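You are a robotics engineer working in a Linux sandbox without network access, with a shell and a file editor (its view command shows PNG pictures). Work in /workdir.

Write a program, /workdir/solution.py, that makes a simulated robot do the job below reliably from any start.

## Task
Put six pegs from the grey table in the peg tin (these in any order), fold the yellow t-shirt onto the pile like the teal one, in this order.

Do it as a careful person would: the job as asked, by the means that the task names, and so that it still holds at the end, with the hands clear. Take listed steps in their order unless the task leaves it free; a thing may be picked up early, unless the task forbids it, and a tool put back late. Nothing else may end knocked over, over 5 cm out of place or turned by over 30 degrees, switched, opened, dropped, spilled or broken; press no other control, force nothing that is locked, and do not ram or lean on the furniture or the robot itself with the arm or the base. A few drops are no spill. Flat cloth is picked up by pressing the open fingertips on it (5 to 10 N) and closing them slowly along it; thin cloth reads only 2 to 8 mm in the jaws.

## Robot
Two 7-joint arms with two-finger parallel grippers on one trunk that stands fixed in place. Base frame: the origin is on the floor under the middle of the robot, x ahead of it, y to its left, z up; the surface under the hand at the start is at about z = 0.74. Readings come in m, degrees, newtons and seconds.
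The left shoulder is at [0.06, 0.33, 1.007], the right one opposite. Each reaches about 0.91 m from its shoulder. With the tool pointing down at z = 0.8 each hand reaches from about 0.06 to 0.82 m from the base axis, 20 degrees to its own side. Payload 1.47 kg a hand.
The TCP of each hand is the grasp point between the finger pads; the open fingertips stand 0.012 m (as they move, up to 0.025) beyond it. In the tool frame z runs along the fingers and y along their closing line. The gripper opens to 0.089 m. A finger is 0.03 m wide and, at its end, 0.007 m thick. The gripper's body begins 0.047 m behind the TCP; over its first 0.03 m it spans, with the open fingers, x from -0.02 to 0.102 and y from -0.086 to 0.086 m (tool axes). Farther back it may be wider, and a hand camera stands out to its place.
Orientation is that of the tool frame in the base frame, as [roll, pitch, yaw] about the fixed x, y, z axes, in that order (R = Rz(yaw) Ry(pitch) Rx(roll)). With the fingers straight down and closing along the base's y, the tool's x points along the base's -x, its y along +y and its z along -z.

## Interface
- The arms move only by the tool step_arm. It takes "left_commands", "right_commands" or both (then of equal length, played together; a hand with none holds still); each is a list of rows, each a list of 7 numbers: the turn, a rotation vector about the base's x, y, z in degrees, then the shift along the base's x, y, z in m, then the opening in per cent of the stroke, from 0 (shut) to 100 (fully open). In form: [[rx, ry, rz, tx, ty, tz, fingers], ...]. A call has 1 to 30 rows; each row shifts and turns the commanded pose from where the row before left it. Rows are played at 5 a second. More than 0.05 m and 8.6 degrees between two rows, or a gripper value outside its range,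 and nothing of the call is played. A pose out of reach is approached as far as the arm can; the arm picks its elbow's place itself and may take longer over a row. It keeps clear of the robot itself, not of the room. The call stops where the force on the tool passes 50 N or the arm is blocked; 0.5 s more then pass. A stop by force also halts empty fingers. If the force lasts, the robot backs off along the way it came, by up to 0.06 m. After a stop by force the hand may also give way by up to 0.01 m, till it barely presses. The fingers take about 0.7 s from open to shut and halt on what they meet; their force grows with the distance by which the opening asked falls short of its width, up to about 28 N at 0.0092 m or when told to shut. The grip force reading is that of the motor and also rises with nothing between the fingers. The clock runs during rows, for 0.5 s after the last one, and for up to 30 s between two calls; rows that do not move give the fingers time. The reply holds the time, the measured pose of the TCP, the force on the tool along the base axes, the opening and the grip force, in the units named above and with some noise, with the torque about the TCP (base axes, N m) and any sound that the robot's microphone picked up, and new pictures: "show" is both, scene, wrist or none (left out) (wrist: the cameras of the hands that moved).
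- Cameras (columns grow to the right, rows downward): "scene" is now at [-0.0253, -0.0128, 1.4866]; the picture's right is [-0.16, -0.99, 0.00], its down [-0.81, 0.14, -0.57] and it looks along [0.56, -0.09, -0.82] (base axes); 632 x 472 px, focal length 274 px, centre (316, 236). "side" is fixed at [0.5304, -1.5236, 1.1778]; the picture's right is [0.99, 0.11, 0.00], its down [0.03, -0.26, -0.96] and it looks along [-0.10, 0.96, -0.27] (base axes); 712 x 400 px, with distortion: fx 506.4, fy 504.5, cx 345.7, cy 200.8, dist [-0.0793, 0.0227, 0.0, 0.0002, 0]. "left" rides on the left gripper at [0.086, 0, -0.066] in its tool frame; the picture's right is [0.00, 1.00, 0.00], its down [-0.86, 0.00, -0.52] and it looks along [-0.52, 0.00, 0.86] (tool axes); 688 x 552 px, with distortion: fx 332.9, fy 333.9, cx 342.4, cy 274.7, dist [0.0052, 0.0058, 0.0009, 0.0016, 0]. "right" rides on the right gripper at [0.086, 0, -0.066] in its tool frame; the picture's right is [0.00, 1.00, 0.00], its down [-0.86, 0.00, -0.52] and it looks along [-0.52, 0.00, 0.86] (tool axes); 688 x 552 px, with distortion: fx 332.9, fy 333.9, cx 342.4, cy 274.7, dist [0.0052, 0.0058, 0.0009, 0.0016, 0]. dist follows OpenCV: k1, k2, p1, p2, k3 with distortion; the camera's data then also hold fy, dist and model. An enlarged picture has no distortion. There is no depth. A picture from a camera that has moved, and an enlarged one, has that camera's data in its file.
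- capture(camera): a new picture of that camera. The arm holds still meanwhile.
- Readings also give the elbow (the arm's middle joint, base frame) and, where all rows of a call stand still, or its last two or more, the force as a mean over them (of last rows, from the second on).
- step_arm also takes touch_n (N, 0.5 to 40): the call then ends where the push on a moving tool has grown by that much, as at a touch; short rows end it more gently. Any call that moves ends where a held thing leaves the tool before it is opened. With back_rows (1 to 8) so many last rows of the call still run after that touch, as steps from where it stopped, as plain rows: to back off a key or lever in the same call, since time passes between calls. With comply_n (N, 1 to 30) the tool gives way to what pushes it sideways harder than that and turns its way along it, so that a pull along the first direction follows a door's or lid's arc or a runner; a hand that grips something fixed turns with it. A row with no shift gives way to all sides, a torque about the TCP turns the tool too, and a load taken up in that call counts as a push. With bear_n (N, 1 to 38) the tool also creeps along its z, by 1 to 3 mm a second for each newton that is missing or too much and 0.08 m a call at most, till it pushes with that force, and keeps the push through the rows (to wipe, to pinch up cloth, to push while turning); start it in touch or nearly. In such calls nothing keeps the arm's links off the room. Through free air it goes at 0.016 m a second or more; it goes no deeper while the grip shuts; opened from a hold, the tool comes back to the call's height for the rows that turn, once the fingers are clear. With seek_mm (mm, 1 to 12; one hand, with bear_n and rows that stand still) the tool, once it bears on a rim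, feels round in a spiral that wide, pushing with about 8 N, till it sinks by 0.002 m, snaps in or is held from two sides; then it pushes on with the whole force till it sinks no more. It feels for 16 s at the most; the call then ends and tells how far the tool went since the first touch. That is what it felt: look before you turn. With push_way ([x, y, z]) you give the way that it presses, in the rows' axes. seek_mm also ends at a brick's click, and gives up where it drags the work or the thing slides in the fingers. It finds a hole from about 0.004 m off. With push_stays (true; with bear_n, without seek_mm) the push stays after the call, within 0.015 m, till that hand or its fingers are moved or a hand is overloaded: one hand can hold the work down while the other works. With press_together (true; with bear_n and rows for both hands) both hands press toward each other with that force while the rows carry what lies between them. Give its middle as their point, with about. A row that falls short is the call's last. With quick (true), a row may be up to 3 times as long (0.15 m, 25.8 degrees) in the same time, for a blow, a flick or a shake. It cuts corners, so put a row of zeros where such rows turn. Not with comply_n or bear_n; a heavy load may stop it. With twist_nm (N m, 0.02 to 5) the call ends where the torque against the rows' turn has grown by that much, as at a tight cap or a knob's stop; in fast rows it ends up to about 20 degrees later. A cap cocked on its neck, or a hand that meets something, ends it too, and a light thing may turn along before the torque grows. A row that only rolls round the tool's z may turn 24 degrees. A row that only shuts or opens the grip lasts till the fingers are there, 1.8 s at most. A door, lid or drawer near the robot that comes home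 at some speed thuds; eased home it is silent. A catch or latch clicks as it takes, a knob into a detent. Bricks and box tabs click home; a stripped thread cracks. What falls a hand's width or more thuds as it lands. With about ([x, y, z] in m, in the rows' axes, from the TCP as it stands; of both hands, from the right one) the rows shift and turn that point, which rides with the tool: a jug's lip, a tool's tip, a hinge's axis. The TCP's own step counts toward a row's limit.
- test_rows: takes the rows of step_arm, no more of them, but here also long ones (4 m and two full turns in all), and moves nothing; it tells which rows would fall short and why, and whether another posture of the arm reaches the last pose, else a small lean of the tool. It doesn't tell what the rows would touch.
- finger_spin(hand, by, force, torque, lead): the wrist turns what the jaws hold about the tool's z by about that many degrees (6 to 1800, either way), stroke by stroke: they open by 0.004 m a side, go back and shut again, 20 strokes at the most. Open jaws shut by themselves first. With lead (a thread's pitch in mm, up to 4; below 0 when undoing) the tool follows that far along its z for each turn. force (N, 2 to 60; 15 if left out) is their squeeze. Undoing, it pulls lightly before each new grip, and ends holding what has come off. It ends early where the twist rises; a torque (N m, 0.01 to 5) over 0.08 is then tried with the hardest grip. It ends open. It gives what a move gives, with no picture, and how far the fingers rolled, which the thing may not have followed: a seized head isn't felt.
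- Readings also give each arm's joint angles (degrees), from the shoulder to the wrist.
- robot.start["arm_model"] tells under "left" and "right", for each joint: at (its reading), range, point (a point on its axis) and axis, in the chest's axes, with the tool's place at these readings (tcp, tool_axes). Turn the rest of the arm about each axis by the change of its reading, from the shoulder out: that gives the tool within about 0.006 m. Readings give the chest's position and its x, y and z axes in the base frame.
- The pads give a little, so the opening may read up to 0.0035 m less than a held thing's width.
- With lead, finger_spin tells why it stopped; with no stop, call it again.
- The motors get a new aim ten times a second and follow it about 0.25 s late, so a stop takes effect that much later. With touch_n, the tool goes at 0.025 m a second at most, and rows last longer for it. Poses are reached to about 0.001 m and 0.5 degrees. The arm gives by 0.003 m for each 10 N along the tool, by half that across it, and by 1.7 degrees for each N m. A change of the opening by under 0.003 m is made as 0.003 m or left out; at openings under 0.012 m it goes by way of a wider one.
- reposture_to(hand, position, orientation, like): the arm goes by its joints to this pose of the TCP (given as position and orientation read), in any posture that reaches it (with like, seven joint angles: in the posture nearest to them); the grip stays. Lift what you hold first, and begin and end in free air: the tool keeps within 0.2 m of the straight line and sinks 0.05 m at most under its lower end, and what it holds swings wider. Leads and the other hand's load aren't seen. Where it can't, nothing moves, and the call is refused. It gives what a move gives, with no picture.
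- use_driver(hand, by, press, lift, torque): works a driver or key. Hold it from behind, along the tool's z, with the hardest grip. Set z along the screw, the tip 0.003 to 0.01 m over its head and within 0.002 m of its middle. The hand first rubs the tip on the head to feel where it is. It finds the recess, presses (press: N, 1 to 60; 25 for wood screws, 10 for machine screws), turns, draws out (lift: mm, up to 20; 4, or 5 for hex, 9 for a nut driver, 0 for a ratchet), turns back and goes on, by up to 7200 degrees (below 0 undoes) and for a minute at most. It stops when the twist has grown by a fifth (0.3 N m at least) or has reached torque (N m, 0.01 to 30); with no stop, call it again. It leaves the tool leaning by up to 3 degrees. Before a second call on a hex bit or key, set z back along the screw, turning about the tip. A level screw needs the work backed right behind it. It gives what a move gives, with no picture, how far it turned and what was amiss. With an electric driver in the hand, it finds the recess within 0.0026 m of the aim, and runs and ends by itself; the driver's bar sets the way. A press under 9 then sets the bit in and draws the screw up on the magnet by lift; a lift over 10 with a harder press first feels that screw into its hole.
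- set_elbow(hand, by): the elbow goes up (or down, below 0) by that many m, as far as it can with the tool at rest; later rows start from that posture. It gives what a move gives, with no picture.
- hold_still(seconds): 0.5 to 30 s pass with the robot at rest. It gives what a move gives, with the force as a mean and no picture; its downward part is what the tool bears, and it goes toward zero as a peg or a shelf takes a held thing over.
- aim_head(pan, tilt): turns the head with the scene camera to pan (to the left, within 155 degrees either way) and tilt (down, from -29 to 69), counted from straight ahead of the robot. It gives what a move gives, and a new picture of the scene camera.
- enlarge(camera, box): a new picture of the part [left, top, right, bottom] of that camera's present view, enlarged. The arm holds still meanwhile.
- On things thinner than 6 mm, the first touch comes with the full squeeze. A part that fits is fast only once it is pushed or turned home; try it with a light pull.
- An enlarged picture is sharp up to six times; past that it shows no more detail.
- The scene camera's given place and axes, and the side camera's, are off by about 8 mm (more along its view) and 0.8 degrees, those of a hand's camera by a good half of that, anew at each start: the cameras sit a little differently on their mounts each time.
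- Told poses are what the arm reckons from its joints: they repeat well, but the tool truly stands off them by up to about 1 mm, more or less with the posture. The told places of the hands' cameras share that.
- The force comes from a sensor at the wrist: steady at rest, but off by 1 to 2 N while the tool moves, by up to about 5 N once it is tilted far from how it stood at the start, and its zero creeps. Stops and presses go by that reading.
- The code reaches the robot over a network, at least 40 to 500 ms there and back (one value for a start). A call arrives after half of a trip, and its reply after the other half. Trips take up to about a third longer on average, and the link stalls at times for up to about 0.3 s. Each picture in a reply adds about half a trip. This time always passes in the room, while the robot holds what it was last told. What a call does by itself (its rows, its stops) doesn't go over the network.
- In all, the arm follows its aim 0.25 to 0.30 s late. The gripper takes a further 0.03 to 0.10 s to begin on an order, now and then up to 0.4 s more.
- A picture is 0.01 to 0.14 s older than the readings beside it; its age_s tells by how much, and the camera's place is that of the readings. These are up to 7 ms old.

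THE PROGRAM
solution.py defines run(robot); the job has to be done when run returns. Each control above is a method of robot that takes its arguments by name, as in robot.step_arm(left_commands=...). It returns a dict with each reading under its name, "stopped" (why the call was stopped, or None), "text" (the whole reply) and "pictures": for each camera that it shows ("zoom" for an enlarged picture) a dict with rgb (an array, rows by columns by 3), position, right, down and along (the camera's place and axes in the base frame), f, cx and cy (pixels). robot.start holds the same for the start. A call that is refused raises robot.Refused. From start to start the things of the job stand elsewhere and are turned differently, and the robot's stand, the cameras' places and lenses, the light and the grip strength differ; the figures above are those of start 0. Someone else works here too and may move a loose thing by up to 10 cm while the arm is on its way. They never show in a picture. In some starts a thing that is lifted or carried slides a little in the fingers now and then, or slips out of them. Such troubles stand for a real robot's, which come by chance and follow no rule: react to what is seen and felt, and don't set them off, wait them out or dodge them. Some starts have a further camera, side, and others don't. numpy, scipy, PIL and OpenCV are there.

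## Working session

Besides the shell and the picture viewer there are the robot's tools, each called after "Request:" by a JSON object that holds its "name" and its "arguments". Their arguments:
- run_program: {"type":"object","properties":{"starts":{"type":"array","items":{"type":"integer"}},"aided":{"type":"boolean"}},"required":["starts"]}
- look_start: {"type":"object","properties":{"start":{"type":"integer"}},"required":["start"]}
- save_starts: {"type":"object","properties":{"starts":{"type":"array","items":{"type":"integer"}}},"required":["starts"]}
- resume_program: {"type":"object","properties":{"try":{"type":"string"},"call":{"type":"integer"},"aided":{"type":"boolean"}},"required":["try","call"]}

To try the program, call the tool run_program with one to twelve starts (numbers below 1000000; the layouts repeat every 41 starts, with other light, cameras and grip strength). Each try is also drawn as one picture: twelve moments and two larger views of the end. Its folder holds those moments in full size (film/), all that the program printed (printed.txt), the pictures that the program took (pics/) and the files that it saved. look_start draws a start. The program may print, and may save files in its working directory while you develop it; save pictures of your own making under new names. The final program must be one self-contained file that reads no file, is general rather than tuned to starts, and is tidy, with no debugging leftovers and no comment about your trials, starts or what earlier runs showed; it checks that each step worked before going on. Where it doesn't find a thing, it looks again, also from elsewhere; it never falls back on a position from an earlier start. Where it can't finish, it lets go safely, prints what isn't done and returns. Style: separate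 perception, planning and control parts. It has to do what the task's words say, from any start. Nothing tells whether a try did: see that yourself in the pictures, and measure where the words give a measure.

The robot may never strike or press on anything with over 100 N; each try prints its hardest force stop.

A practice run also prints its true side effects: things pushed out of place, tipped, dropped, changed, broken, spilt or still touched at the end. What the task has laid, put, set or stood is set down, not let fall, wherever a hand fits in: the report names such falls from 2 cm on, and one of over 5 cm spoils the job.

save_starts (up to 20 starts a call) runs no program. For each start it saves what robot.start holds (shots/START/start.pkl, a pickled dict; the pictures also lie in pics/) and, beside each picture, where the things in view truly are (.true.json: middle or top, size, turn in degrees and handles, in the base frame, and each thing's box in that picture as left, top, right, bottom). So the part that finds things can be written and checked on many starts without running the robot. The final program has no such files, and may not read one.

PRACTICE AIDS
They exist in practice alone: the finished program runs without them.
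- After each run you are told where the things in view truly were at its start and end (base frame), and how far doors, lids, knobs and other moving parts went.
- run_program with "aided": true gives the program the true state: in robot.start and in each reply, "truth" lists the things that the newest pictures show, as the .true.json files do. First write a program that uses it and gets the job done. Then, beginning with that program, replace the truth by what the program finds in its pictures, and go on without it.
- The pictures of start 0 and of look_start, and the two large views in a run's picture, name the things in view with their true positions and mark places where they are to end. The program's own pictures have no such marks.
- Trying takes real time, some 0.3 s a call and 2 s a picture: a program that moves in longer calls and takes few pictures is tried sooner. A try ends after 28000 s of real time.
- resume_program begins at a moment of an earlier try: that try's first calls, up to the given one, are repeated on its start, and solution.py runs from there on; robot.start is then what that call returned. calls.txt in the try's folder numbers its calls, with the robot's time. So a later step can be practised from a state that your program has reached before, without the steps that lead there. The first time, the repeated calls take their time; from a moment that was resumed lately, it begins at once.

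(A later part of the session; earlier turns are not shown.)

Request:
{"name": "run_program", "arguments": {"starts": [119,105,83,94,102,104,103,122,110,120,97,86], "aided": true}}

```text
start 119: the program ran to its end; ended at 344 s after 198 calls; force stops 0; side effects: peg was let fall 3 cm into its place; picture: runs/011_start119/film.png
truly, at the start (base frame, m): peg middle [0.772, 0.375, 0.748], turned 86.0 degrees; peg tin top [0.935, 0.37, 0.744], turned -103.0 degrees; peg middle [0.652, 0.273, 0.748], turned -7.0 degrees; peg middle [0.414, -0.31, 0.748], turned 69.0 degrees; peg middle [0.594, 0.363, 0.748], turned 161.0 degrees; peg middle [0.51, -0.338, 0.748], turned 83.0 degrees; peg middle [0.487, -0.459, 0.748], turned 90.0 degrees; yellow t-shirt middle [0.626, -0.005, 0.742], its own corners (two of the hem, then the upper outer ends) [[0.395, 0.162, 0.742], [0.395, -0.171, 0.742], [0.741, -0.257, 0.743], [0.741, 0.247, 0.743]], the middle of its top edge [0.829, -0.005, 0.742], 100% lying open; folded teal t-shirt middle [0.696, -0.422, 0.771], turned -108.0 degrees
truly, at the end (base frame, m): peg middle [0.924, 0.418, 0.752], turned 158.0 degrees; peg tin top [0.93, 0.371, 0.744], turned -103.0 degrees; peg middle [0.91, 0.329, 0.752], turned -6.0 degrees; peg middle [0.918, 0.383, 0.752], turned 152.0 degrees; peg middle [0.9, 0.396, 0.775], turned -180.0 degrees; peg middle [0.894, 0.366, 0.775], turned 168.0 degrees; peg middle [0.845, 0.415, 0.748], turned 91.0 degrees; yellow t-shirt middle [0.626, -0.005, 0.742], its own corners (two of the hem, then the upper outer ends) [[0.395, 0.162, 0.742], [0.395, -0.171, 0.742], [0.741, -0.257, 0.743], [0.741, 0.247, 0.743]], the middle of its top edge [0.829, -0.005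, 0.742], 100% lying open; fudge box middle [0.535, -0.71, 0.75], turned -8.0 degrees
truly, parts that move: blue mailer left inner wall turns from 90 (shut) to 0 (open) degrees: 0 at the start, 0 to 0 on the way, 0 at the end; blue mailer left wall top turns from 90 (shut) to 0 (open) degrees: 0 at the start, 0 to 0 on the way, 0 at the end
PEGS FAILED

start 105: the program ran to its end; ended at 398 s after 197 calls; force stops 0; side effects: tee pile was pushed out of place; peg was let fall 2 cm into its place; picture: runs/011_start105/film.png
truly, at the start (base frame, m): peg middle [0.482, -0.648, 0.748], turned -61.0 degrees; peg tin top [0.881, 0.364, 0.744], turned -118.0 degrees; peg middle [0.603, -0.255, 0.748], turned 10.0 degrees; peg middle [0.555, -0.63, 0.748], turned -105.0 degrees; peg middle [0.677, 0.351, 0.748], turned 82.0 degrees; peg middle [0.498, 0.229, 0.748], turned 86.0 degrees; peg middle [0.573, 0.347, 0.748], turned 132.0 degrees; yellow t-shirt middle [0.676, -0.055, 0.742], its own corners (two of the hem, then the upper outer ends) [[0.444, 0.112, 0.742], [0.445, -0.221, 0.742], [0.791, -0.307, 0.743], [0.791, 0.198, 0.743]], the middle of its top edge [0.879, -0.055, 0.742], 100% lying open; folded teal t-shirt middle [0.733, -0.466, 0.771], turned -90.0 degrees; folded blue t-shirt middle [0.743, -0.463, 0.75], turned -92.0 degrees
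truly, at the end (base frame, m): peg middle [0.889, 0.419, 0.752], turned -8.0 degrees; peg tin top [0.88, 0.365, 0.744], turned -119.0 degrees; peg middle [0.843, 0.311, 0.752], turned 156.0 degrees; peg middle [0.882, 0.358, 0.752], turned -180.0 degrees; peg middle [0.897, 0.392, 0.752], turned -6.0 degrees; peg middle [0.863, 0.377, 0.752], turned -2.0 degrees; peg middle [0.873, 0.367, 0.764], turned -1.0 degrees; yellow t-shirt middle [0.676, -0.055, 0.742], its own corners (two of the hem, then the upper outer ends) [[0.444, 0.112, 0.742], [0.445, -0.221, 0.742], [0.791, -0.307, 0.742], [0.791, 0.198, 0.743]], the middle of its top edge [0.879, -0.055, 0.742], 100% lying open
truly, parts that move: blue mailer left inner wall turns from 90 (shut) to 0 (open) degrees: 0 at the start, 0 to 0 on the way, 0 at the end; blue mailer left wall top turns from 90 (shut) to 0 (open) degrees: 0 at the start, 0 to 0 on the way, 0 at the end; blue mailer left outer wall turns from 90 (shut) to 0 (open) degrees: -0 at the start, -0 to -0 on the way, -0 at the end; blue mailer left front ear turns from 90 (shut) to 0 (open) degrees: -0 at the start, -0 to -0 on the way, -0 at the end; blue mailer left back ear turns from 90 (shut) to 0 (open) degrees: 0 at the start, 0 to 0 on the way, 0 at the end; blue mailer left lid wing turns from 90 (shut) to 0 (open) degrees: 0 at the start, 0 to 0 on the way, 0 at the end

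start 83: the program ran to its end; ended at 366 s after 218 calls; force stops 0; side effects: none; picture: runs/011_start83/film.png
truly, at the start (base frame, m): peg middle [0.462, -0.25, 0.748], turned 11.0 degrees; peg middle [0.423, -0.339, 0.748], turned -56.0 degrees; peg middle [0.667, 0.358, 0.748], turned 14.0 degrees; peg middle [0.567, 0.489, 0.748], turned 125.0 degrees; peg middle [0.495, 0.278, 0.748], turned 24.0 degrees; peg middle [0.601, -0.545, 0.748], turned -129.0 degrees; yellow t-shirt middle [0.576, 0.045, 0.742], its own corners (two of the hem, then the upper outer ends) [[0.345, 0.212, 0.742], [0.345, -0.121, 0.742], [0.691, -0.207, 0.743], [0.691, 0.297, 0.743]], the middle of its top edge [0.779, 0.045, 0.742], 100% lying open; folded teal t-shirt middle [0.659, -0.348, 0.771], turned -90.0 degrees; folded blue t-shirt middle [0.669, -0.346, 0.75], turned -93.0 degrees
truly, at the end (base frame, m): peg middle [0.87, 0.451, 0.752], turned -174.0 degrees; peg tin top [0.879, 0.413, 0.744], turned -103.0 degrees; peg middle [0.871, 0.353, 0.752], turned -6.0 degrees; peg middle [0.883, 0.418, 0.752], turned 0.0 degrees; peg middle [0.871, 0.409, 0.764], turned -1.0 degrees; peg middle [0.869, 0.434, 0.752], turned 3.0 degrees; peg middle [0.867, 0.4, 0.752], turned 178.0 degrees; yellow t-shirt middle [0.576, 0.045, 0.742], its own corners (two of the hem, then the upper outer ends) [[0.345, 0.212, 0.742], [0.345, -0.121, 0.742], [0.691, -0.208, 0.742], [0.691, 0.297, 0.743]], the middle of its top edge [0.779, 0.045, 0.742], 100% lying open; fudge box middle [0.485, -0.66, 0.75], turned -8.0 degrees; blue mailer left inner wall middle [0.48, -0.793, 0.741], turned to 0.0 degrees (shut 90.0, open 0.0); blue mailer left wall top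 middle [0.48, -0.828, 0.741], turned to 0.0 degrees (shut 90.0, open 0.0)
truly, parts that move: blue mailer left inner wall turns from 90 (shut) to 0 (open) degrees: 0 at the start, 0 to 0 on the way, 0 at the end; blue mailer left wall top turns from 90 (shut) to 0 (open) degrees: 0 at the start, 0 to 0 on the way, 0 at the end; blue mailer left back ear turns from 90 (shut) to 0 (open) degrees: 0 at the start, 0 to 0 on the way, 0 at the end; blue mailer left outer wall turns from 90 (shut) to 0 (open) degrees: -0 at the start, -0 to -0 on the way, -0 at the end; blue mailer left lid wing turns from 90 (shut) to 0 (open) degrees: 0 at the start, 0 to 0 on the way, 0 at the end; blue mailer left front ear turns from 90 (shut) to 0 (open) degrees: -0 at the start, -0 to -0 on the way, -0 at the end

start 94: the program ran to its end; ended at 210 s after 114 calls; force stops 1, the hardest at 50 N; side effects: dolly peg5 was dropped, not set down; peg was let fall 6 cm into its place; picture: runs/011_start94/film.png
truly, at the start (base frame, m): peg middle [0.579, 0.355, 0.748], turned -133.0 degrees; peg tin top [0.737, 0.338, 0.744], turned -13.0 degrees; peg middle [0.445, 0.264, 0.748], turned 103.0 degrees; peg middle [0.562, -0.468, 0.748], turned -13.0 degrees; peg middle [0.514, -0.579, 0.748], turned -104.0 degrees; peg middle [0.567, -0.371, 0.748], turned -38.0 degrees; peg middle [0.589, 0.141, 0.748], turned 90.0 degrees; yellow t-shirt middle [0.676, -0.105, 0.742], its own corners (two of the hem, then the upper outer ends) [[0.445, 0.062, 0.742], [0.445, -0.271, 0.742], [0.791, -0.357, 0.743], [0.791, 0.148, 0.743]], the middle of its top edge [0.879, -0.105, 0.742], 100% lying open; folded teal t-shirt middle [0.817, -0.513, 0.771], turned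 -70.0 degrees; folded blue t-shirt middle [0.826, -0.504, 0.75], turned -73.0 degrees
truly, at the end (base frame, m): peg middle [0.737, 0.377, 0.752], turned -180.0 degrees; peg tin top [0.737, 0.338, 0.744], turned -13.0 degrees; peg middle [0.744, 0.311, 0.752], turned -179.0 degrees; peg middle [0.74, 0.335, 0.752], turned -179.0 degrees; peg middle [0.736, 0.356, 0.752], turned 2.0 degrees; peg middle [0.525, 0.087, 0.748], turned -1.0 degrees; peg middle [0.514, -0.579, 0.748], turned -104.0 degrees; yellow t-shirt middle [0.676, -0.105, 0.742], its own corners (two of the hem, then the upper outer ends) [[0.445, 0.062, 0.742], [0.445, -0.271, 0.742], [0.791, -0.357, 0.743], [0.791, 0.148, 0.743]], the middle of its top edge [0.879, -0.105, 0.742], 100% lying open; peg tin middle [0.737, 0.338, 0.765], turned -13.0 degrees
PEGS FAILED

start 102: the program ran to its end; ended at 381 s after 200 calls; force stops 0; side effects: tee pile was pushed out of place; picture: runs/011_start102/film.png
truly, at the start (base frame, m): peg middle [0.526, -0.191, 0.748], turned 18.0 degrees; peg tin top [0.754, 0.421, 0.744], turned -96.0 degrees; peg middle [0.56, 0.506, 0.748], turned 150.0 degrees; peg middle [0.614, -0.529, 0.748], turned 104.0 degrees; peg middle [0.546, -0.453, 0.748], turned -116.0 degrees; peg middle [0.745, 0.56, 0.748], turned -168.0 degrees; peg middle [0.604, 0.422, 0.748], turned -5.0 degrees; yellow t-shirt middle [0.676, 0.045, 0.742], its own corners (two of the hem, then the upper outer ends) [[0.444, 0.212, 0.742], [0.445, -0.121, 0.742], [0.791, -0.207, 0.743], [0.791, 0.298, 0.743]], the middle of its top edge [0.879, 0.045, 0.742], 100% lying open; peg tin middle [0.754, 0.421, 0.765], turned -96.0 degrees
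truly, at the end (base frame, m): peg middle [0.749, 0.463, 0.752], turned 6.0 degrees; peg tin top [0.754, 0.421, 0.744], turned -96.0 degrees; peg middle [0.761, 0.391, 0.752], turned -171.0 degrees; peg middle [0.756, 0.422, 0.752], turned -171.0 degrees; peg middle [0.751, 0.446, 0.752], turned 8.0 degrees; peg middle [0.759, 0.406, 0.752], turned -171.0 degrees; peg middle [0.755, 0.422, 0.767], turned -173.0 degrees; yellow t-shirt middle [0.676, 0.045, 0.742], its own corners (two of the hem, then the upper outer ends) [[0.445, 0.212, 0.742], [0.445, -0.121, 0.742], [0.787, -0.207, 0.744], [0.792, 0.297, 0.742]], the middle of its top edge [0.878, 0.044, 0.742], 100% lying open; fudge box middle [0.585, -0.66, 0.75], turned -8.0 degrees
truly, parts that move: blue mailer left inner wall turns from 90 (shut) to 0 (open) degrees: 0 at the start, 0 to 0 on the way, 0 at the end; blue mailer left wall top turns from 90 (shut) to 0 (open) degrees: 0 at the start, 0 to 0 on the way, 0 at the end; blue mailer left outer wall turns from 90 (shut) to 0 (open) degrees: -0 at the start, -0 to -0 on the way, -0 at the end; blue mailer left front ear turns from 90 (shut) to 0 (open) degrees: -0 at the start, -0 to -0 on the way, -0 at the end; blue mailer left back ear turns from 90 (shut) to 0 (open) degrees: 0 at the start, 0 to 0 on the way, 0 at the end; blue mailer left lid wing turns from 90 (shut) to 0 (open) degrees: 0 at the start, 0 to 0 on the way, 0 at the end

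start 104: the program ran to its end; ended at 313 s after 182 calls; force stops 0; side effects: tee pile was pushed out of place; picture: runs/011_start104/film.png
truly, at the start (base frame, m): peg middle [0.474, -0.295, 0.748], turned -95.0 degrees; peg middle [0.531, 0.602, 0.748], turned -127.0 degrees; peg middle [0.606, 0.421, 0.748], turned -141.0 degrees; peg middle [0.491, 0.369, 0.748], turned -151.0 degrees; peg middle [0.486, -0.493, 0.748], turned -118.0 degrees; peg middle [0.563, -0.169, 0.748], turned -37.0 degrees; yellow t-shirt middle [0.676, 0.095, 0.742], its own corners (two of the hem, then the upper outer ends) [[0.445, 0.262, 0.742], [0.445, -0.071, 0.742], [0.791, -0.157, 0.743], [0.791, 0.347, 0.743]], the middle of its top edge [0.879, 0.095, 0.742], 100% lying open
truly, at the end (base frame, m): peg middle [0.756, 0.566, 0.752], turned -169.0 degrees; peg tin top [0.765, 0.52, 0.744], turned -8.0 degrees; peg middle [0.764, 0.49, 0.752], turned -179.0 degrees; peg middle [0.765, 0.528, 0.752], turned -173.0 degrees; peg middle [0.757, 0.544, 0.752], turned 8.0 degrees; peg middle [0.767, 0.51, 0.752], turned 6.0 degrees; peg middle [0.766, 0.52, 0.765], turned -171.0 degrees; yellow t-shirt middle [0.676, 0.094, 0.742], its own corners (two of the hem, then the upper outer ends) [[0.445, 0.261, 0.742], [0.444, -0.072, 0.742], [0.791, -0.159, 0.742], [0.792, 0.346, 0.742]], the middle of its top edge [0.879, 0.094, 0.742], 100% lying open; fudge box middle [0.585, -0.61, 0.75], turned -8.0 degrees
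truly, parts that move: blue mailer left inner wall turns from 90 (shut) to 0 (open) degrees: 0 at the start, 0 to 0 on the way, 0 at the end; blue mailer left wall top turns from 90 (shut) to 0 (open) degrees: 0 at the start, 0 to 0 on the way, 0 at the end; blue mailer left front ear turns from 90 (shut) to 0 (open) degrees: -0 at the start, -0 to -0 on the way, -0 at the end; blue mailer left outer wall turns from 90 (shut) to 0 (open) degrees: -0 at the start, -0 to -0 on the way, -0 at the end; blue mailer left back ear turns from 90 (shut) to 0 (open) degrees: 0 at the start, 0 to 0 on the way, 0 at the end; blue mailer left lid wing turns from 90 (shut) to 0 (open) degrees: 0 at the start, 0 to 0 on the way, 0 at the end

start 103: the program ran to its end; ended at 341 s after 176 calls; force stops 0; side effects: none; picture: runs/011_start103/film.png
truly, at the start (base frame, m): peg middle [0.312, -0.175, 0.748], turned -88.0 degrees; peg tin top [0.724, 0.584, 0.744], turned 57.0 degrees; peg middle [0.516, 0.527, 0.748], turned 16.0 degrees; peg middle [0.329, -0.379, 0.748], turned -110.0 degrees; peg middle [0.362, -0.234, 0.748], turned -88.0 degrees; peg middle [0.411, 0.439, 0.748], turned 125.0 degrees; peg middle [0.279, 0.478, 0.748], turned 101.0 degrees; yellow t-shirt middle [0.468, 0.16, 0.742], its own corners (two of the hem, then the upper outer ends) [[0.237, 0.327, 0.742], [0.237, -0.006, 0.742], [0.583, -0.092, 0.743], [0.583, 0.412, 0.743]], the middle of its top edge [0.671, 0.16, 0.742], 100% lying open; folded teal t-shirt middle [0.522, -0.259, 0.771], turned -86.0 degrees; folded blue t-shirt middle [0.535, -0.253, 0.75], turned -89.0 degrees
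truly, at the end (base frame, m): peg middle [0.707, 0.628, 0.752], turned 21.0 degrees; peg tin top [0.724, 0.584, 0.744], turned 57.0 degrees; peg middle [0.741, 0.544, 0.752], turned 21.0 degrees; peg middle [0.73, 0.586, 0.752], turned -158.0 degrees; peg middle [0.715, 0.607, 0.752], turned 26.0 degrees; peg middle [0.731, 0.568, 0.752], turned 20.0 degrees; peg middle [0.733, 0.588, 0.767], turned 21.0 degrees; yellow t-shirt middle [0.468, 0.16, 0.742], its own corners (two of the hem, then the upper outer ends) [[0.237, 0.327, 0.742], [0.237, -0.006, 0.742], [0.583, -0.092, 0.743], [0.583, 0.412, 0.743]], the middle of its top edge [0.671, 0.16, 0.742], 100% lying open; fudge box middle [0.385, -0.56, 0.75], turned -8.0 degrees; blue mailer left inner wall middle [0.38, -0.693, 0.741], turned to 0.0 degrees (shut 90.0, open 0.0); blue mailer left wall top middle [0.38, -0.728, 0.741], turned to 0.0 degrees (shut 90.0, open 0.0); blue mailer left front ear middle [0.294, -0.776, 0.741], turned to -0.0 degrees (shut 90.0, open 0.0); blue mailer left outer wall middle [0.38, -0.764, 0.741], turned to -0.0 degrees (shut 90.0, open 0.0); blue mailer left back ear middle [0.465, -0.776, 0.741], turned to 0.0 degrees (shut 90.0, open 0.0)
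truly, parts that move: blue mailer left inner wall turns from 90 (shut) to 0 (open) degrees: 0 at the start, 0 to 0 on the way, 0 at the end; blue mailer left wall top turns from 90 (shut) to 0 (open) degrees: 0 at the start, 0 to 0 on the way, 0 at the end; blue mailer left front ear turns from 90 (shut) to 0 (open) degrees: -0 at the start, -0 to -0 on the way, -0 at the end; blue mailer left outer wall turns from 90 (shut) to 0 (open) degrees: -0 at the start, -0 to -0 on the way, -0 at the end; blue mailer left back ear turns from 90 (shut) to 0 (open) degrees: 0 at the start, 0 to 0 on the way, 0 at the end; blue mailer left lid wing turns from 90 (shut) to 0 (open) degrees: 0 at the start, 0 to 0 on the way, 0 at the end

start 122: the program ran to its end; ended at 344 s after 202 calls; force stops 0; side effects: none; picture: runs/011_start122/film.png
truly, at the start (base frame, m): peg middle [0.423, -0.55, 0.748], turned -82.0 degrees; peg tin top [0.547, 0.511, 0.744], turned 5.0 degrees; peg middle [0.316, -0.419, 0.748], turned 27.0 degrees; peg middle [0.296, 0.475, 0.748], turned 148.0 degrees; peg middle [0.425, 0.337, 0.748], turned -15.0 degrees; peg middle [0.342, -0.22, 0.748], turned 4.0 degrees; peg middle [0.679, 0.339, 0.748], turned -30.0 degrees; yellow t-shirt middle [0.476, 0.045, 0.742], its own corners (two of the hem, then the upper outer ends) [[0.245, 0.212, 0.742], [0.245, -0.121, 0.742], [0.591, -0.207, 0.743], [0.591, 0.297, 0.743]], the middle of its top edge [0.679, 0.045, 0.742], 100% lying open; folded teal t-shirt middle [0.51, -0.367, 0.771], turned -87.0 degrees; folded blue t-shirt middle [0.521, -0.361, 0.75], turned -89.0 degrees; peg tin middle [0.547, 0.511, 0.765], turned 5.0 degrees
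truly, at the end (base frame, m): peg middle [0.545, 0.561, 0.752], turned -173.0 degrees; peg tin top [0.547, 0.511, 0.744], turned 5.0 degrees; peg middle [0.555, 0.466, 0.752], turned 13.0 degrees; peg middle [0.55, 0.513, 0.752], turned 18.0 degrees; peg middle [0.538, 0.536, 0.752], turned 19.0 degrees; peg middle [0.558, 0.498, 0.752], turned -165.0 degrees; peg middle [0.551, 0.516, 0.767], turned -159.0 degrees; yellow t-shirt middle [0.476, 0.045, 0.742], its own corners (two of the hem, then the upper outer ends) [[0.245, 0.212, 0.742], [0.245, -0.121, 0.742], [0.591, -0.207, 0.743], [0.591, 0.297, 0.743]], the middle of its top edge [0.679, 0.045, 0.742], 100% lying open; fudge box middle [0.385, -0.66, 0.75], turned -8.0 degrees; folded teal t-shirt middle [0.498, -0.403, 0.771], turned -98.0 degrees; folded blue t-shirt middle [0.496, -0.408, 0.75], turned -101.0 degrees; peg tin middle [0.547, 0.511, 0.765], turned 5.0 degrees; blue mailer left inner wall middle [0.38, -0.793, 0.741], turned to 0.0 degrees (shut 90.0, open 0.0); blue mailer left wall top middle [0.38, -0.828, 0.741], turned to 0.0 degrees (shut 90.0, open 0.0); blue mailer left outer wall middle [0.38, -0.864, 0.741], turned to -0.0 degrees (shut 90.0, open 0.0); blue mailer left front ear middle [0.294, -0.876, 0.741], turned to -0.0 degrees (shut 90.0, open 0.0)
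truly, parts that move: blue mailer left inner wall turns from 90 (shut) to 0 (open) degrees: 0 at the start, 0 to 0 on the way, 0 at the end; blue mailer left wall top turns from 90 (shut) to 0 (open) degrees: 0 at the start, 0 to 0 on the way, 0 at the end; blue mailer left outer wall turns from 90 (shut) to 0 (open) degrees: -0 at the start, -0 to -0 on the way, -0 at the end; blue mailer left front ear turns from 90 (shut) to 0 (open) degrees: -0 at the start, -0 to -0 on the way, -0 at the end; blue mailer left back ear turns from 90 (shut) to 0 (open) degrees: 0 at the start, 0 to 0 on the way, 0 at the end

start 110: the program ran to its end; ended at 406 s after 216 calls; force stops 0; side effects: none; picture: runs/011_start110/film.png
truly, at the start (base frame, m): peg middle [0.393, 0.194, 0.748], turned 3.0 degrees; peg tin top [0.563, 0.319, 0.744], turned 108.0 degrees; peg middle [0.353, -0.589, 0.748], turned -32.0 degrees; peg middle [0.353, -0.454, 0.748], turned 9.0 degrees; peg middle [0.349, -0.693, 0.748], turned 135.0 degrees; peg middle [0.324, 0.291, 0.748], turned 80.0 degrees; peg middle [0.403, 0.303, 0.748], turned 95.0 degrees; yellow t-shirt middle [0.526, -0.105, 0.742], its own corners (two of the hem, then the upper outer ends) [[0.295, 0.062, 0.742], [0.295, -0.271, 0.742], [0.641, -0.357, 0.743], [0.641, 0.148, 0.743]], the middle of its top edge [0.729, -0.105, 0.742], 100% lying open; peg tin middle [0.563, 0.319, 0.765], turned 108.0 degrees; fudge box middle [0.435, -0.81, 0.75], turned -8.0 degrees; folded teal t-shirt middle [0.562, -0.536, 0.771], turned -66.0 degrees
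truly, at the end (base frame, m): peg middle [0.568, 0.349, 0.752], turned 179.0 degrees; peg tin top [0.563, 0.319, 0.744], turned 108.0 degrees; peg middle [0.56, 0.258, 0.752], turned 2.0 degrees; peg middle [0.565, 0.317, 0.752], turned -1.0 degrees; peg middle [0.564, 0.334, 0.752], turned -1.0 degrees; peg middle [0.564, 0.282, 0.752], turned -1.0 degrees; peg middle [0.565, 0.325, 0.765], turned 179.0 degrees; yellow t-shirt middle [0.526, -0.105, 0.742], its own corners (two of the hem, then the upper outer ends) [[0.295, 0.062, 0.742], [0.295, -0.271, 0.742], [0.641, -0.357, 0.743], [0.641, 0.148, 0.743]], the middle of its top edge [0.729, -0.105, 0.742], 100% lying open; folded teal t-shirt middle [0.585, -0.536, 0.771], turned -63.0 degrees; folded blue t-shirt middle [0.59, -0.538, 0.75], turned -65.0 degrees; fudge box middle [0.435, -0.81, 0.75], turned -8.0 degrees
truly, parts that move: blue mailer left inner wall turns from 90 (shut) to 0 (open) degrees: 0 at the start, 0 to 0 on the way, 0 at the end; blue mailer left wall top turns from 90 (shut) to 0 (open) degrees: 0 at the start, 0 to 0 on the way, 0 at the end; blue mailer left outer wall turns from 90 (shut) to 0 (open) degrees: -0 at the start, -0 to -0 on the way, -0 at the end; blue mailer left front ear turns from 90 (shut) to 0 (open) degrees: -0 at the start, -0 to -0 on the way, -0 at the end; blue mailer left back ear turns from 90 (shut) to 0 (open) degrees: 0 at the start, 0 to 0 on the way, 0 at the end; blue mailer left lid wing turns from 90 (shut) to 0 (open) degrees: 0 at the start, 0 to 0 on the way, 0 at the end

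start 120: the program ran to its end; ended at 312 s after 163 calls; force stops 1, the hardest at 50 N; side effects: tee pile was pushed out of place; picture: runs/011_start120/film.png
truly, at the start (base frame, m): peg middle [0.675, 0.363, 0.748], turned -71.0 degrees; peg tin top [0.859, 0.384, 0.744], turned 87.0 degrees; peg middle [0.482, 0.456, 0.748], turned -5.0 degrees; peg middle [0.431, -0.635, 0.748], turned 85.0 degrees; peg middle [0.513, -0.468, 0.748], turned -103.0 degrees; peg middle [0.53, 0.188, 0.748], turned 170.0 degrees; peg middle [0.491, -0.35, 0.748], turned 94.0 degrees; yellow t-shirt middle [0.652, -0.039, 0.742], its own corners (two of the hem, then the upper outer ends) [[0.424, 0.133, 0.742], [0.417, -0.2, 0.742], [0.761, -0.294, 0.743], [0.772, 0.211, 0.743]], the middle of its top edge [0.855, -0.043, 0.742], 100% lying open
truly, at the end (base frame, m): peg middle [0.86, 0.452, 0.752], turned -1.0 degrees; peg tin top [0.859, 0.384, 0.744], turned 87.0 degrees; peg middle [0.858, 0.356, 0.752], turned 2.0 degrees; peg middle [0.86, 0.375, 0.752], turned -178.0 degrees; peg middle [0.852, 0.392, 0.752], turned -178.0 degrees; peg middle [0.854, 0.365, 0.764], turned 2.0 degrees; peg middle [0.848, 0.42, 0.752], turned -178.0 degrees; yellow t-shirt middle [0.652, -0.039, 0.742], its own corners (two of the hem, then the upper outer ends) [[0.424, 0.133, 0.742], [0.417, -0.2, 0.742], [0.761, -0.294, 0.743], [0.772, 0.211, 0.743]], the middle of its top edge [0.855, -0.043, 0.742], 100% lying open; fudge box middle [0.535, -0.76, 0.75], turned -8.0 degrees; folded teal t-shirt middle [0.642, -0.51, 0.771], turned -58.0 degrees
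truly, parts that move: blue mailer left inner wall turns from 90 (shut) to 0 (open) degrees: 0 at the start, 0 to 0 on the way, 0 at the end; blue mailer left wall top turns from 90 (shut) to 0 (open) degrees: 0 at the start, 0 to 0 on the way, 0 at the end; blue mailer left outer wall turns from 90 (shut) to 0 (open) degrees: -0 at the start, -0 to -0 on the way, -0 at the end; blue mailer left front ear turns from 90 (shut) to 0 (open) degrees: -0 at the start, -0 to -0 on the way, -0 at the end; blue mailer left back ear turns from 90 (shut) to 0 (open) degrees: 0 at the start, 0 to 0 on the way, 0 at the end
EXP FAILED

start 97: the program ran to its end; ended at 357 s after 201 calls; force stops 0; side effects: none; picture: runs/011_start97/film.png
truly, at the start (base frame, m): peg middle [0.546, 0.586, 0.748], turned -66.0 degrees; peg tin top [0.696, 0.529, 0.744], turned -55.0 degrees; peg middle [0.525, -0.151, 0.748], turned -3.0 degrees; peg middle [0.496, -0.482, 0.748], turned 80.0 degrees; peg middle [0.542, 0.316, 0.748], turned 170.0 degrees; peg middle [0.488, 0.397, 0.748], turned -51.0 degrees; peg middle [0.504, -0.343, 0.748], turned -109.0 degrees; yellow t-shirt middle [0.626, 0.095, 0.742], its own corners (two of the hem, then the upper outer ends) [[0.394, 0.262, 0.742], [0.395, -0.071, 0.742], [0.741, -0.157, 0.743], [0.741, 0.348, 0.743]], the middle of its top edge [0.829, 0.095, 0.742], 100% lying open; folded teal t-shirt middle [0.694, -0.32, 0.771], turned -60.0 degrees; folded blue t-shirt middle [0.7, -0.316, 0.75], turned -63.0 degrees; peg tin middle [0.696, 0.529, 0.765], turned -55.0 degrees
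truly, at the end (base frame, m): peg middle [0.688, 0.584, 0.752], turned -168.0 degrees; peg tin top [0.696, 0.529, 0.744], turned -55.0 degrees; peg middle [0.707, 0.504, 0.752], turned 17.0 degrees; peg middle [0.695, 0.55, 0.752], turned -162.0 degrees; peg middle [0.687, 0.564, 0.752], turned 19.0 degrees; peg middle [0.706, 0.52, 0.752], turned -163.0 degrees; peg middle [0.701, 0.536, 0.752], turned -162.0 degrees; yellow t-shirt middle [0.626, 0.095, 0.742], its own corners (two of the hem, then the upper outer ends) [[0.394, 0.262, 0.742], [0.395, -0.071, 0.742], [0.741, -0.157, 0.743], [0.741, 0.348, 0.743]], the middle of its top edge [0.829, 0.095, 0.742], 100% lying open; fudge box middle [0.535, -0.61, 0.75], turned -8.0 degrees; blue mailer left inner wall middle [0.53, -0.743, 0.741], turned to 0.0 degrees (shut 90.0, open 0.0); blue mailer left front ear middle [0.445, -0.826, 0.741], turned to -0.0 degrees (shut 90.0, open 0.0); blue mailer left wall top middle [0.53, -0.778, 0.741], turned to 0.0 degrees (shut 90.0, open 0.0)
truly, parts that move: blue mailer left inner wall turns from 90 (shut) to 0 (open) degrees: 0 at the start, 0 to 0 on the way, 0 at the end; blue mailer left front ear turns from 90 (shut) to 0 (open) degrees: -0 at the start, -0 to -0 on the way, -0 at the end; blue mailer left wall top turns from 90 (shut) to 0 (open) degrees: 0 at the start, 0 to 0 on the way, 0 at the end; blue mailer left outer wall turns from 90 (shut) to 0 (open) degrees: -0 at the start, -0 to -0 on the way, -0 at the end; blue mailer left back ear turns from 90 (shut) to 0 (open) degrees: 0 at the start, 0 to 0 on the way, 0 at the end; blue mailer left lid wing turns from 90 (shut) to 0 (open) degrees: 0 at the start, 0 to 0 on the way, 0 at the end

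start 86: the program ran to its end; ended at 377 s after 202 calls; force stops 0; side effects: none; picture: runs/011_start86/film.png
truly, at the start (base frame, m): peg middle [0.613, 0.357, 0.748], turned -30.0 degrees; peg tin top [0.833, 0.281, 0.744], turned 88.0 degrees; peg middle [0.416, -0.475, 0.748], turned -89.0 degrees; peg middle [0.386, -0.356, 0.748], turned 114.0 degrees; peg middle [0.495, 0.326, 0.748], turned -47.0 degrees; peg middle [0.717, 0.284, 0.748], turned -97.0 degrees; peg middle [0.541, -0.636, 0.748], turned -77.0 degrees; yellow t-shirt middle [0.526, -0.055, 0.742], its own corners (two of the hem, then the upper outer ends) [[0.294, 0.112, 0.742], [0.295, -0.221, 0.742], [0.641, -0.307, 0.743], [0.641, 0.198, 0.743]], the middle of its top edge [0.729, -0.055, 0.742], 100% lying open; folded teal t-shirt middle [0.624, -0.449, 0.771], turned -100.0 degrees; folded blue t-shirt middle [0.634, -0.451, 0.75], turned -102.0 degrees
truly, at the end (base frame, m): peg middle [0.849, 0.346, 0.752], turned 178.0 degrees; peg tin top [0.833, 0.281, 0.744], turned 88.0 degrees; peg middle [0.831, 0.236, 0.752], turned -3.0 degrees; peg middle [0.839, 0.289, 0.752], turned -9.0 degrees; peg middle [0.836, 0.313, 0.752], turned 177.0 degrees; peg middle [0.831, 0.273, 0.752], turned -8.0 degrees; peg middle [0.828, 0.282, 0.765], turned -8.0 degrees; yellow t-shirt middle [0.526, -0.055, 0.742], its own corners (two of the hem, then the upper outer ends) [[0.294, 0.112, 0.742], [0.295, -0.221, 0.742], [0.641, -0.307, 0.742], [0.641, 0.198, 0.743]], the middle of its top edge [0.729, -0.055, 0.742], 100% lying open; fudge box middle [0.435, -0.76, 0.75], turned -8.0 degrees; folded teal t-shirt middle [0.638, -0.457, 0.771], turned -97.0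 degrees
truly, parts that move: blue mailer left inner wall turns from 90 (shut) to 0 (open) degrees: 0 at the start, 0 to 0 on the way, 0 at the end; blue mailer left wall top turns from 90 (shut) to 0 (open) degrees: 0 at the start, 0 to 0 on the way, 0 at the end; blue mailer left back ear turns from 90 (shut) to 0 (open) degrees: 0 at the start, 0 to 0 on the way, 0 at the end; blue mailer left outer wall turns from 90 (shut) to 0 (open) degrees: -0 at the start, -0 to -0 on the way, -0 at the end; blue mailer left front ear turns from 90 (shut) to 0 (open) degrees: -0 at the start, -0 to -0 on the way, -0 at the end; blue mailer left lid wing turns from 90 (shut) to 0 (open) degrees: 0 at the start, 0 to 0 on the way, 0 at the end
```

```bash
cd /workdir/runs; grep -h TEXT 011_*/log.txt | sed 's/[0-9.-]\+/N/g' | cut -c1-250 | sort | uniq -c | sort -rn | head -12; grep -A8 STRETCH 011_start83/log.txt | grep -v KEYS | cut -c1-420 | head -8; grep KEYS 011_start83/log.txt | cut -c1-200 | head -1; for s in 105 83 102 104 103 122 110 120 97 86; do echo "== $s"; grep -h "^EXP" 011_start$s/log.txt | grep -v skip | sed 's/\. / /g; s/\.\]/]/g; s/  */ /g' | cut -c5-; done
```

```text
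     61    TEXT stopped in row N (left hand): the force on the tool changed by as much as was asked; the commanded pose now lies on the row's line, as far along as the tool got
     10    TEXT right hand would fall short: row N, N, N, N, N (row N: the arm is stretched; short by N m and N degrees; no clear posture reaches the last pose from here)
     10    TEXT every row is in reach
      9    TEXT stopped in row N (right hand): the force on the tool changed by as much as was asked; the commanded pose now lies on the row's line, as far along as the tool got
      9    TEXT right hand would fall short: row N, N, N, N, N (row N: the arm is stretched; short by N m and N degrees; no clear posture reaches the last pose from here; it does with the tool turned by [N, N, N] degrees about the base axes)
      5    TEXT right hand out of reach, approached as far as the arm can: row N (row N: joint N at its end (N is at the shoulder); short by N m and N degrees)
      4    TEXT right hand would fall short: row N, N, N, N, N (row N: joint N at its end (N is at the shoulder); short by N m and N degrees; no clear posture reaches the last pose from here)
      4    TEXT right hand would fall short: row N, N, N, N (row N: the arm is stretched; short by N m and N degrees; no clear posture reaches the last pose from here)
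      3    TEXT stops so far: N, the hardest at N N
      2    TEXT stopped in row N (right hand): the force on the tool passed its limit at N N (the readings are from after the stop); the commanded pose is now the measured one
      2    TEXT right hand would fall short: row N, N, N, N (row N: joint N at its end (N is at the shoulder); short by N m and N degrees; no clear posture reaches the last pose from here)
      1    TEXT right hand would fall short: row N, N, N, N, N (row N: joint N at its end (N is at the shoulder); short by N m and N degrees; no clear posture reaches the last pose from here; it does with the tool turned by [N, N, N] degrees about the base a
STRETCH 0 [0.624, 0.63, 0.636, 0.642, 0.648, 0.654, 0.66, 0.666, 0.672, 0.678]
   TEXT right hand would fall short: row 6, 7, 8, 9, 10 (row 6: the arm is stretched; short by 0.007 m and 0.0 degrees; no clear posture reaches the last pose from here; it does with the tool turned by [21.0, -21.0, 0.0] degrees about the base axes)
STRETCH 30 [0.62, 0.626, 0.632, 0.638, 0.644, 0.65, 0.656, 0.662, 0.668, 0.674]
   TEXT right hand would fall short: row 6, 7, 8, 9, 10 (row 6: the arm is stretched; short by 0.004 m and 0.0 degrees; no clear posture reaches the last pose from here)
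STRETCH 45 [0.624, 0.63, 0.636, 0.642, 0.647, 0.653, 0.659, 0.665, 0.671, 0.677]
   TEXT right hand would fall short: row 6, 7, 8, 9, 10 (row 6: the arm is stretched; short by 0.006 m and 0.0 degrees; no clear posture reaches the last pose from here)
   TEXT every row is in reach
  #165 t262 r441  l17 P(0.593,0.145,0.398 y59 l3,-2 o0.0216) F[0.2,0.6,-0.2] q[-119,-41,94,57,47,108,56]
   KEYS {'stopped': None, 'right hand would fall short': 'row 6, 7, 8, 9, 10 (row 6: the arm is stretched; short by 0.007 m and 0.0 degrees; no clear posture reaches the last pose from here; it does w
== 105
90 30 lean 0 -15 o 0.032 teal [56 -4] 5.0 blue [52 -9] 4.0 seen err [-1 2] 0.7
-90 -30 lean 10 0 o 0.084 teal [45 9] 0.0 blue [44 9] 1.0 seen err [-1 2] 1.4
90 -40 lean 10 0 o 0.034 teal [47 11] -1.0 blue [46 10] -1.0 seen err [-1 2] 0.9
-90 20 lean 10 0 o 0.089 teal [48 -6] -1.0 blue [50 -7] 0.0 seen err [-1 1] 1.5
0 25 lean 10 0 o 0.046 teal [ 54 -13] -3.0 blue [ 44 -11] -3.0 seen err [-1 2] 1.3
0 -15 lean 10 0 o 0.089 teal [52 11] 5.0 blue [53 14] 4.0 seen err [-3 2] 0.7
== 83
180 0 lean -20 0 o 0.089 teal [85 5] 3.0 blue [79 3] 3.0 seen err [-1 0] 0.5
90 30 lean 10 0 o 0.084 teal [54 2] 1.0 blue [52 1] 1.0 seen err [-1 1] 1.1
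-90 -30 lean 10 0 o 0.084 teal [50 9] 1.0 blue [49 8] 2.0 seen err [-0 1] 1.4
90 -40 lean 10 0 o 0.034 teal [45 10] 0.0 blue [42 10] -1.0 seen err [-0 0] 1.2
-90 20 lean 10 0 o 0.089 teal [52 -6] 1.0 blue [51 -5] 1.0 seen err [-1 0] 1.1
0 25 lean 10 0 o 0.046 teal [ 55 -10] -2.0 blue [ 48 -10] -1.0 seen err [-0 1] 1.6
0 -15 lean 10 0 o 0.089 teal [54 12] 6.0 blue [50 17] 5.0 seen err [-1 0] 0.9
== 102
90 30 lean 10 -10 o 0.051 teal [48 -8] 3.0 blue [43 -8] 1.0 seen err [-2 -2] -0.0
-90 -30 lean -10 30 o 0.013 teal [57 10] -1.0 blue [53 10] 0.0 seen err [-2 -2] 0.8
90 -40 lean 10 0 o 0.034 teal [42 10] 1.0 blue [35 8] 0.0 seen err [-2 -1] -0.6
-90 20 lean -20 0 o 0.089 teal [63 -8] -2.0 blue [55 -5] 0.0 seen err [-2 -1] 0.2
0 25 lean 10 0 o 0.046 teal [ 55 -10] -2.0 blue [ 50 -10] -1.0 seen err [-3 -1] 0.3
0 -15 lean 10 0 o 0.089 teal [53 5] 3.0 blue [53 3] 3.0 seen err [-4 -2] 0.0
== 104
90 30 lean 0 -20 o 0.022 teal [56 -2] 5.0 blue [51 -1] 4.0 seen err [-0 -0] 0.4
-90 -30 lean 0 0 o 0.084 teal [50 9] 1.0 blue [50 10] 0.0 seen err [ 0 -0] 0.1
90 -40 lean 10 0 o 0.034 teal [46 11] 0.0 blue [45 12] 1.0 seen err [ 0 -0] 0.9
-90 20 lean 10 0 o 0.089 teal [49 -6] 2.0 blue [51 -6] 1.0 seen err [ 0 -0] 0.1
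0 25 lean 10 0 o 0.046 teal [ 56 -13] -3.0 blue [ 51 -11] -1.0 seen err [-1 0] 0.7
0 -15 lean 10 0 o 0.089 teal [52 13] 5.0 blue [50 10] 5.0 seen err [-1 -1] 0.7
== 103
180 0 lean 10 0 o 0.089 teal [76 7] 3.0 blue [78 4] 3.0 seen err [1 3] 0.6
90 30 lean 10 0 o 0.084 teal [52 -8] -4.0 blue [47 -5] -3.0 seen err [1 2] 1.2
-90 -30 lean 10 0 o 0.084 teal [47 8] 2.0 blue [47 9] 1.0 seen err [0 2] 0.7
90 -40 lean 10 0 o 0.034 teal [47 11] 2.0 blue [48 12] 2.0 seen err [1 2] 0.6
-90 20 lean 10 0 o 0.089 teal [50 -5] 0.0 blue [50 -5] 0.0 seen err [1 2] 1.4
0 25 lean 0 0 o 0.046 teal [ 60 -12] -1.0 blue [ 56 -12] 0.0 seen err [0 2] 1.1
0 -15 lean 10 0 o 0.089 teal [55 13] 5.0 blue [54 16] 5.0 seen err [0 1] 1.2
== 122
180 0 lean 10 0 o 0.089 teal [79 7] 3.0 blue [79 5] 2.0 seen err [-2 1] 0.7
90 30 lean 10 0 o 0.084 teal [53 -3] -2.0 blue [50 -2] 0.0 seen err [-2 1] 1.4
-90 -30 lean 10 0 o 0.084 teal [51 8] 1.0 blue [51 8] 0.0 seen err [-1 1] 0.9
90 -40 lean 10 0 o 0.034 teal [37 25] -17.0 blue [22 20] -14.0 seen err [-0 1] 1.2
-90 20 lean 10 0 o 0.089 teal [ 50 -25] 1.0 blue [ 40 -20] -3.0 seen err [-1 1] 1.1
0 25 lean -20 0 o 0.046 teal [ 63 -11] -3.0 blue [48 -8] -2.0 seen err [-2 0] 1.2
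0 -15 lean 0 0 o 0.089 teal [62 15] 6.0 blue [65 13] 5.0 seen err [-2 1] 1.0
== 110
180 0 lean 10 0 o 0.089 teal [79 7] 3.0 blue [81 8] 2.0 seen err [-1 1] 0.8
90 30 lean 10 0 o 0.084 teal [50 -5] -3.0 blue [48 -4] -2.0 seen err [-2 1] 1.2
-90 -30 lean 10 0 o 0.084 teal [51 7] 1.0 blue [52 7] 1.0 seen err [-1 -1] 0.5
90 -40 lean 10 0 o 0.034 teal [43 10] 0.0 blue [43 11] 0.0 seen err [-1 1] 1.2
-90 20 lean 10 0 o 0.089 teal [52 -7] 0.0 blue [54 -7] 0.0 seen err [-0 -0] 1.4
0 25 lean 10 0 o 0.046 teal [ 57 -10] -2.0 blue [57 -8] -2.0 seen err [-1 0] 0.8
0 -15 lean 10 0 o 0.089 teal [53 11] 4.0 blue [51 7] 4.0 seen err [-1 -1] 1.3
== 120
== 97
180 0 lean -20 0 o 0.089 teal [83 4] 1.0 blue [79 3] 2.0 seen err [-0 1] 0.9
90 30 lean 0 0 o 0.084 teal [58 -3] -1.0 blue [53 0] 0.0 seen err [0 1] 1.1
-90 -30 lean 10 0 o 0.084 teal [47 6] 0.0 blue [47 7] -1.0 seen err [0 1] 0.5
90 -40 lean 10 0 o 0.034 teal [46 11] -1.0 blue [46 11] -1.0 seen err [0 1] 0.7
-90 20 lean 10 0 o 0.089 teal [49 -7] -1.0 blue [50 -8] 0.0 seen err [0 1] 1.1
0 25 lean 10 0 o 0.046 teal [ 55 -12] -3.0 blue [ 48 -11] -3.0 seen err [0 1] 0.7
0 -15 lean 10 0 o 0.089 teal [54 10] 4.0 blue [52 11] 4.0 seen err [-0 1] 1.0
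== 86
180 0 lean -10 0 o 0.089 teal [81 5] 3.0 blue [82 7] 2.0 seen err [-1 2] 0.2
90 30 lean 10 0 o 0.084 teal [54 -4] -2.0 blue [51 -3] -1.0 seen err [-1 1] 0.5
-90 -30 lean 10 0 o 0.084 teal [50 8] 0.0 blue [50 8] 0.0 seen err [-1 1] 0.8
90 -40 lean 10 0 o 0.034 teal [43 11] 0.0 blue [43 10] 0.0 seen err [0 2] 1.2
-90 20 lean 10 0 o 0.089 teal [50 -6] 0.0 blue [51 -7] 0.0 seen err [-0 1] 1.0
0 25 lean 10 0 o 0.046 teal [ 55 -13] -3.0 blue [ 51 -10] -2.0 seen err [-1 1] 1.4
0 -15 lean 10 0 o 0.089 teal [53 10] 5.0 blue [53 10] 4.0 seen err [-1 2] 0.9
```

```bash
cd /workdir/runs; sed -i 's/np.float64//g' 011_*/log.txt; echo 94; grep -v PIC 011_start94/log.txt | tail -32 | head -22 | cut -c1-200; echo 120; grep -v PIC 011_start120/log.txt | tail -22 | head -12 | cut -c1-200; grep -l "out of reach" 011_*/log.txt; grep -h -B1 "out of reach" 011_*/log.txt | cut -c1-190
```

```text
94
   TEXT right hand out of reach, approached as far as the arm can: row 2 (row 2: joint 1 at its end (1 is at the shoulder); short by 0.006 m and 0.0 degrees)
set_down [right,P(0.521,0.148,0.003 y0 l0,0 o0.036),0.015] -> True
  #113 t207 r333  r18 P(0.527,0.085,0.101 y-2 l0,0 o0.0224) F[0.1,-0.3,0.5] q[176,-77,-89,79,-77,93,77]
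   TEXT right hand out of reach, approached as far as the arm can: row 1 (row 1: joint 1 at its end (1 is at the shoulder); short by 0.029 m and 0.0 degrees)
  #114 t210 r337  l13 P(0.502,0.180,0.144 y-5 l-0,-1 o0.0224) F[-0.1,0.7,0.5] q[-49,9,69,123,-9,54,21]
   TEXT left hand out of reach, approached as far as the arm can: row 12 (row 12: the arm would meet the other arm; short by 0.03 m and 4.0 degrees)
   TEXT stops so far: 1, the hardest at 50 N
   TEXT stopped in row 13 (right hand): the force on the tool passed its limit at 50 N (the readings are from after the stop); the commanded pose is now the measured one
Traceback (most recent call last):
  File "solution.py", line 930, in run
    PegJob(arms, eyes, things).run()
    ~~~~~~~~~~~~~~~~~~~~~~~~~~~~~~^^
  File "solution.py", line 759, in run
    self.put_away(self.pegs.pop(0))
    ~~~~~~~~~~~~~^^^^^^^^^^^^^^^^^^
  File "solution.py", line 800, in put_away
    grasp = self.pick_up("left", peg, slope)
  File "solution.py", line 917, in g
    out = f(*a, **k)
  File "solution.py", line 815, in pick_up
    arms.travel({hand: within_reach(hand, way[1].drawn_back(0.11))})
    ~~~~~~~~~~~^^^^^^^^^^^^^^^^^^^^^^^^^^^^^^^^^^^^^^^^^^^^^^^^^^^^^
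120
find_shirt [B(0.647,-0.034 a0.0 0.700x0.700)] -> None
  #156 t295 r470  r18 P(0.299,-0.549,0.281 y60 l-0,-0 o0.0224) F[-0.7,0.0,0.2] q[37,-61,-48,128,-41,99,-59]
  #157 t298 r474  r12 P(0.722,-0.464,0.276 y-11 l10,-2 o0.0224) F[-0.4,0.0,-0.2] q[138,-44,-123,60,-39,82,16]
find_pile [B(0.712,-0.462 a30.1 0.550x0.550)] -> B(0.712,-0.462 a30.1 0.215x0.178)
  #160 t303 r480  r9 P(0.840,-0.387,0.069 y30 l26,15 o0.089) F[-0.6,0.1,0.1] q[140,-72,-120,63,-48,45,-22]
  #161 t306 r486  r14 P(0.770,-0.428,0.004 y30 l26,15 o0.089) F[2.1,2.1,5.5] q[126,-71,-122,85,-55,32,-19]
  #162 t308 r489  r3 P(0.775,-0.426,-0.003 y30 l25,15 o0.089) F[-0.8,0.2,1.1] q[127,-72,-123,82,-54,34,-20]
   TEXT stops so far: 1, the hardest at 50 N
   TEXT stopped in row 3 (right hand): the force on the tool passed its limit at 50 N (the readings are from after the stop); the commanded pose is now the measured one
Traceback (most recent call last):
  File "solution.py", line 965, in run
    arms.move({"right": [replace(best[2], xy=best[2].xy - unit(facing) * 0.02), within_reach("right", replace(best[2], xy=best[2].xy - unit(facing) * 0.02).drawn_back(0.08))]})
011_start94/log.txt
  #108 t201 r324  r18 P(0.525,0.086,0.075 y-1 l0,-0 o0.0152) F[-0.2,-0.1,0.2] q[175,-79,-90,81,-79,92,77]
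   TEXT right hand out of reach, approached as far as the arm can: row 16 (row 16: joint 1 at its end (1 is at the shoulder); short by 0.021 m and 0.0 degrees)
  #109 t202 r325  r3 P(0.525,0.087,0.075 y-1 l0,-0 o0.0152) F[-0.2,-0.2,0.3] q[175,-79,-90,81,-79,91,77]
   TEXT right hand out of reach, approached as far as the arm can: row 1 (row 1: joint 1 at its end (1 is at the shoulder); short by 0.027 m and 0.0 degrees)
  #110 t203 r328 ['touch_n'] r19 P(0.525,0.087,0.074 y-1 l-0,-0 o0.0152) F[-0.4,-0.2,0.1] q[175,-79,-90,81,-79,91,77]
   TEXT right hand out of reach, approached as far as the arm can: row 1 (row 1: joint 1 at its end (1 is at the shoulder); short by 0.004 m and 0.0 degrees)
--
  #112 t206 r331  r4 P(0.525,0.086,0.088 y-1 l0,-0 o0.0224) F[-0.2,-0.3,0.2] q[175,-78,-90,80,-78,92,77]
   TEXT right hand out of reach, approached as far as the arm can: row 2 (row 2: joint 1 at its end (1 is at the shoulder); short by 0.006 m and 0.0 degrees)
--
  #113 t207 r333  r18 P(0.527,0.085,0.101 y-2 l0,0 o0.0224) F[0.1,-0.3,0.5] q[176,-77,-89,79,-77,93,77]
   TEXT right hand out of reach, approached as far as the arm can: row 1 (row 1: joint 1 at its end (1 is at the shoulder); short by 0.029 m and 0.0 degrees)
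  #114 t210 r337  l13 P(0.502,0.180,0.144 y-5 l-0,-1 o0.0224) F[-0.1,0.7,0.5] q[-49,9,69,123,-9,54,21]
   TEXT left hand out of reach, approached as far as the arm can: row 12 (row 12: the arm would meet the other arm; short by 0.03 m and 4.0 degrees)
```

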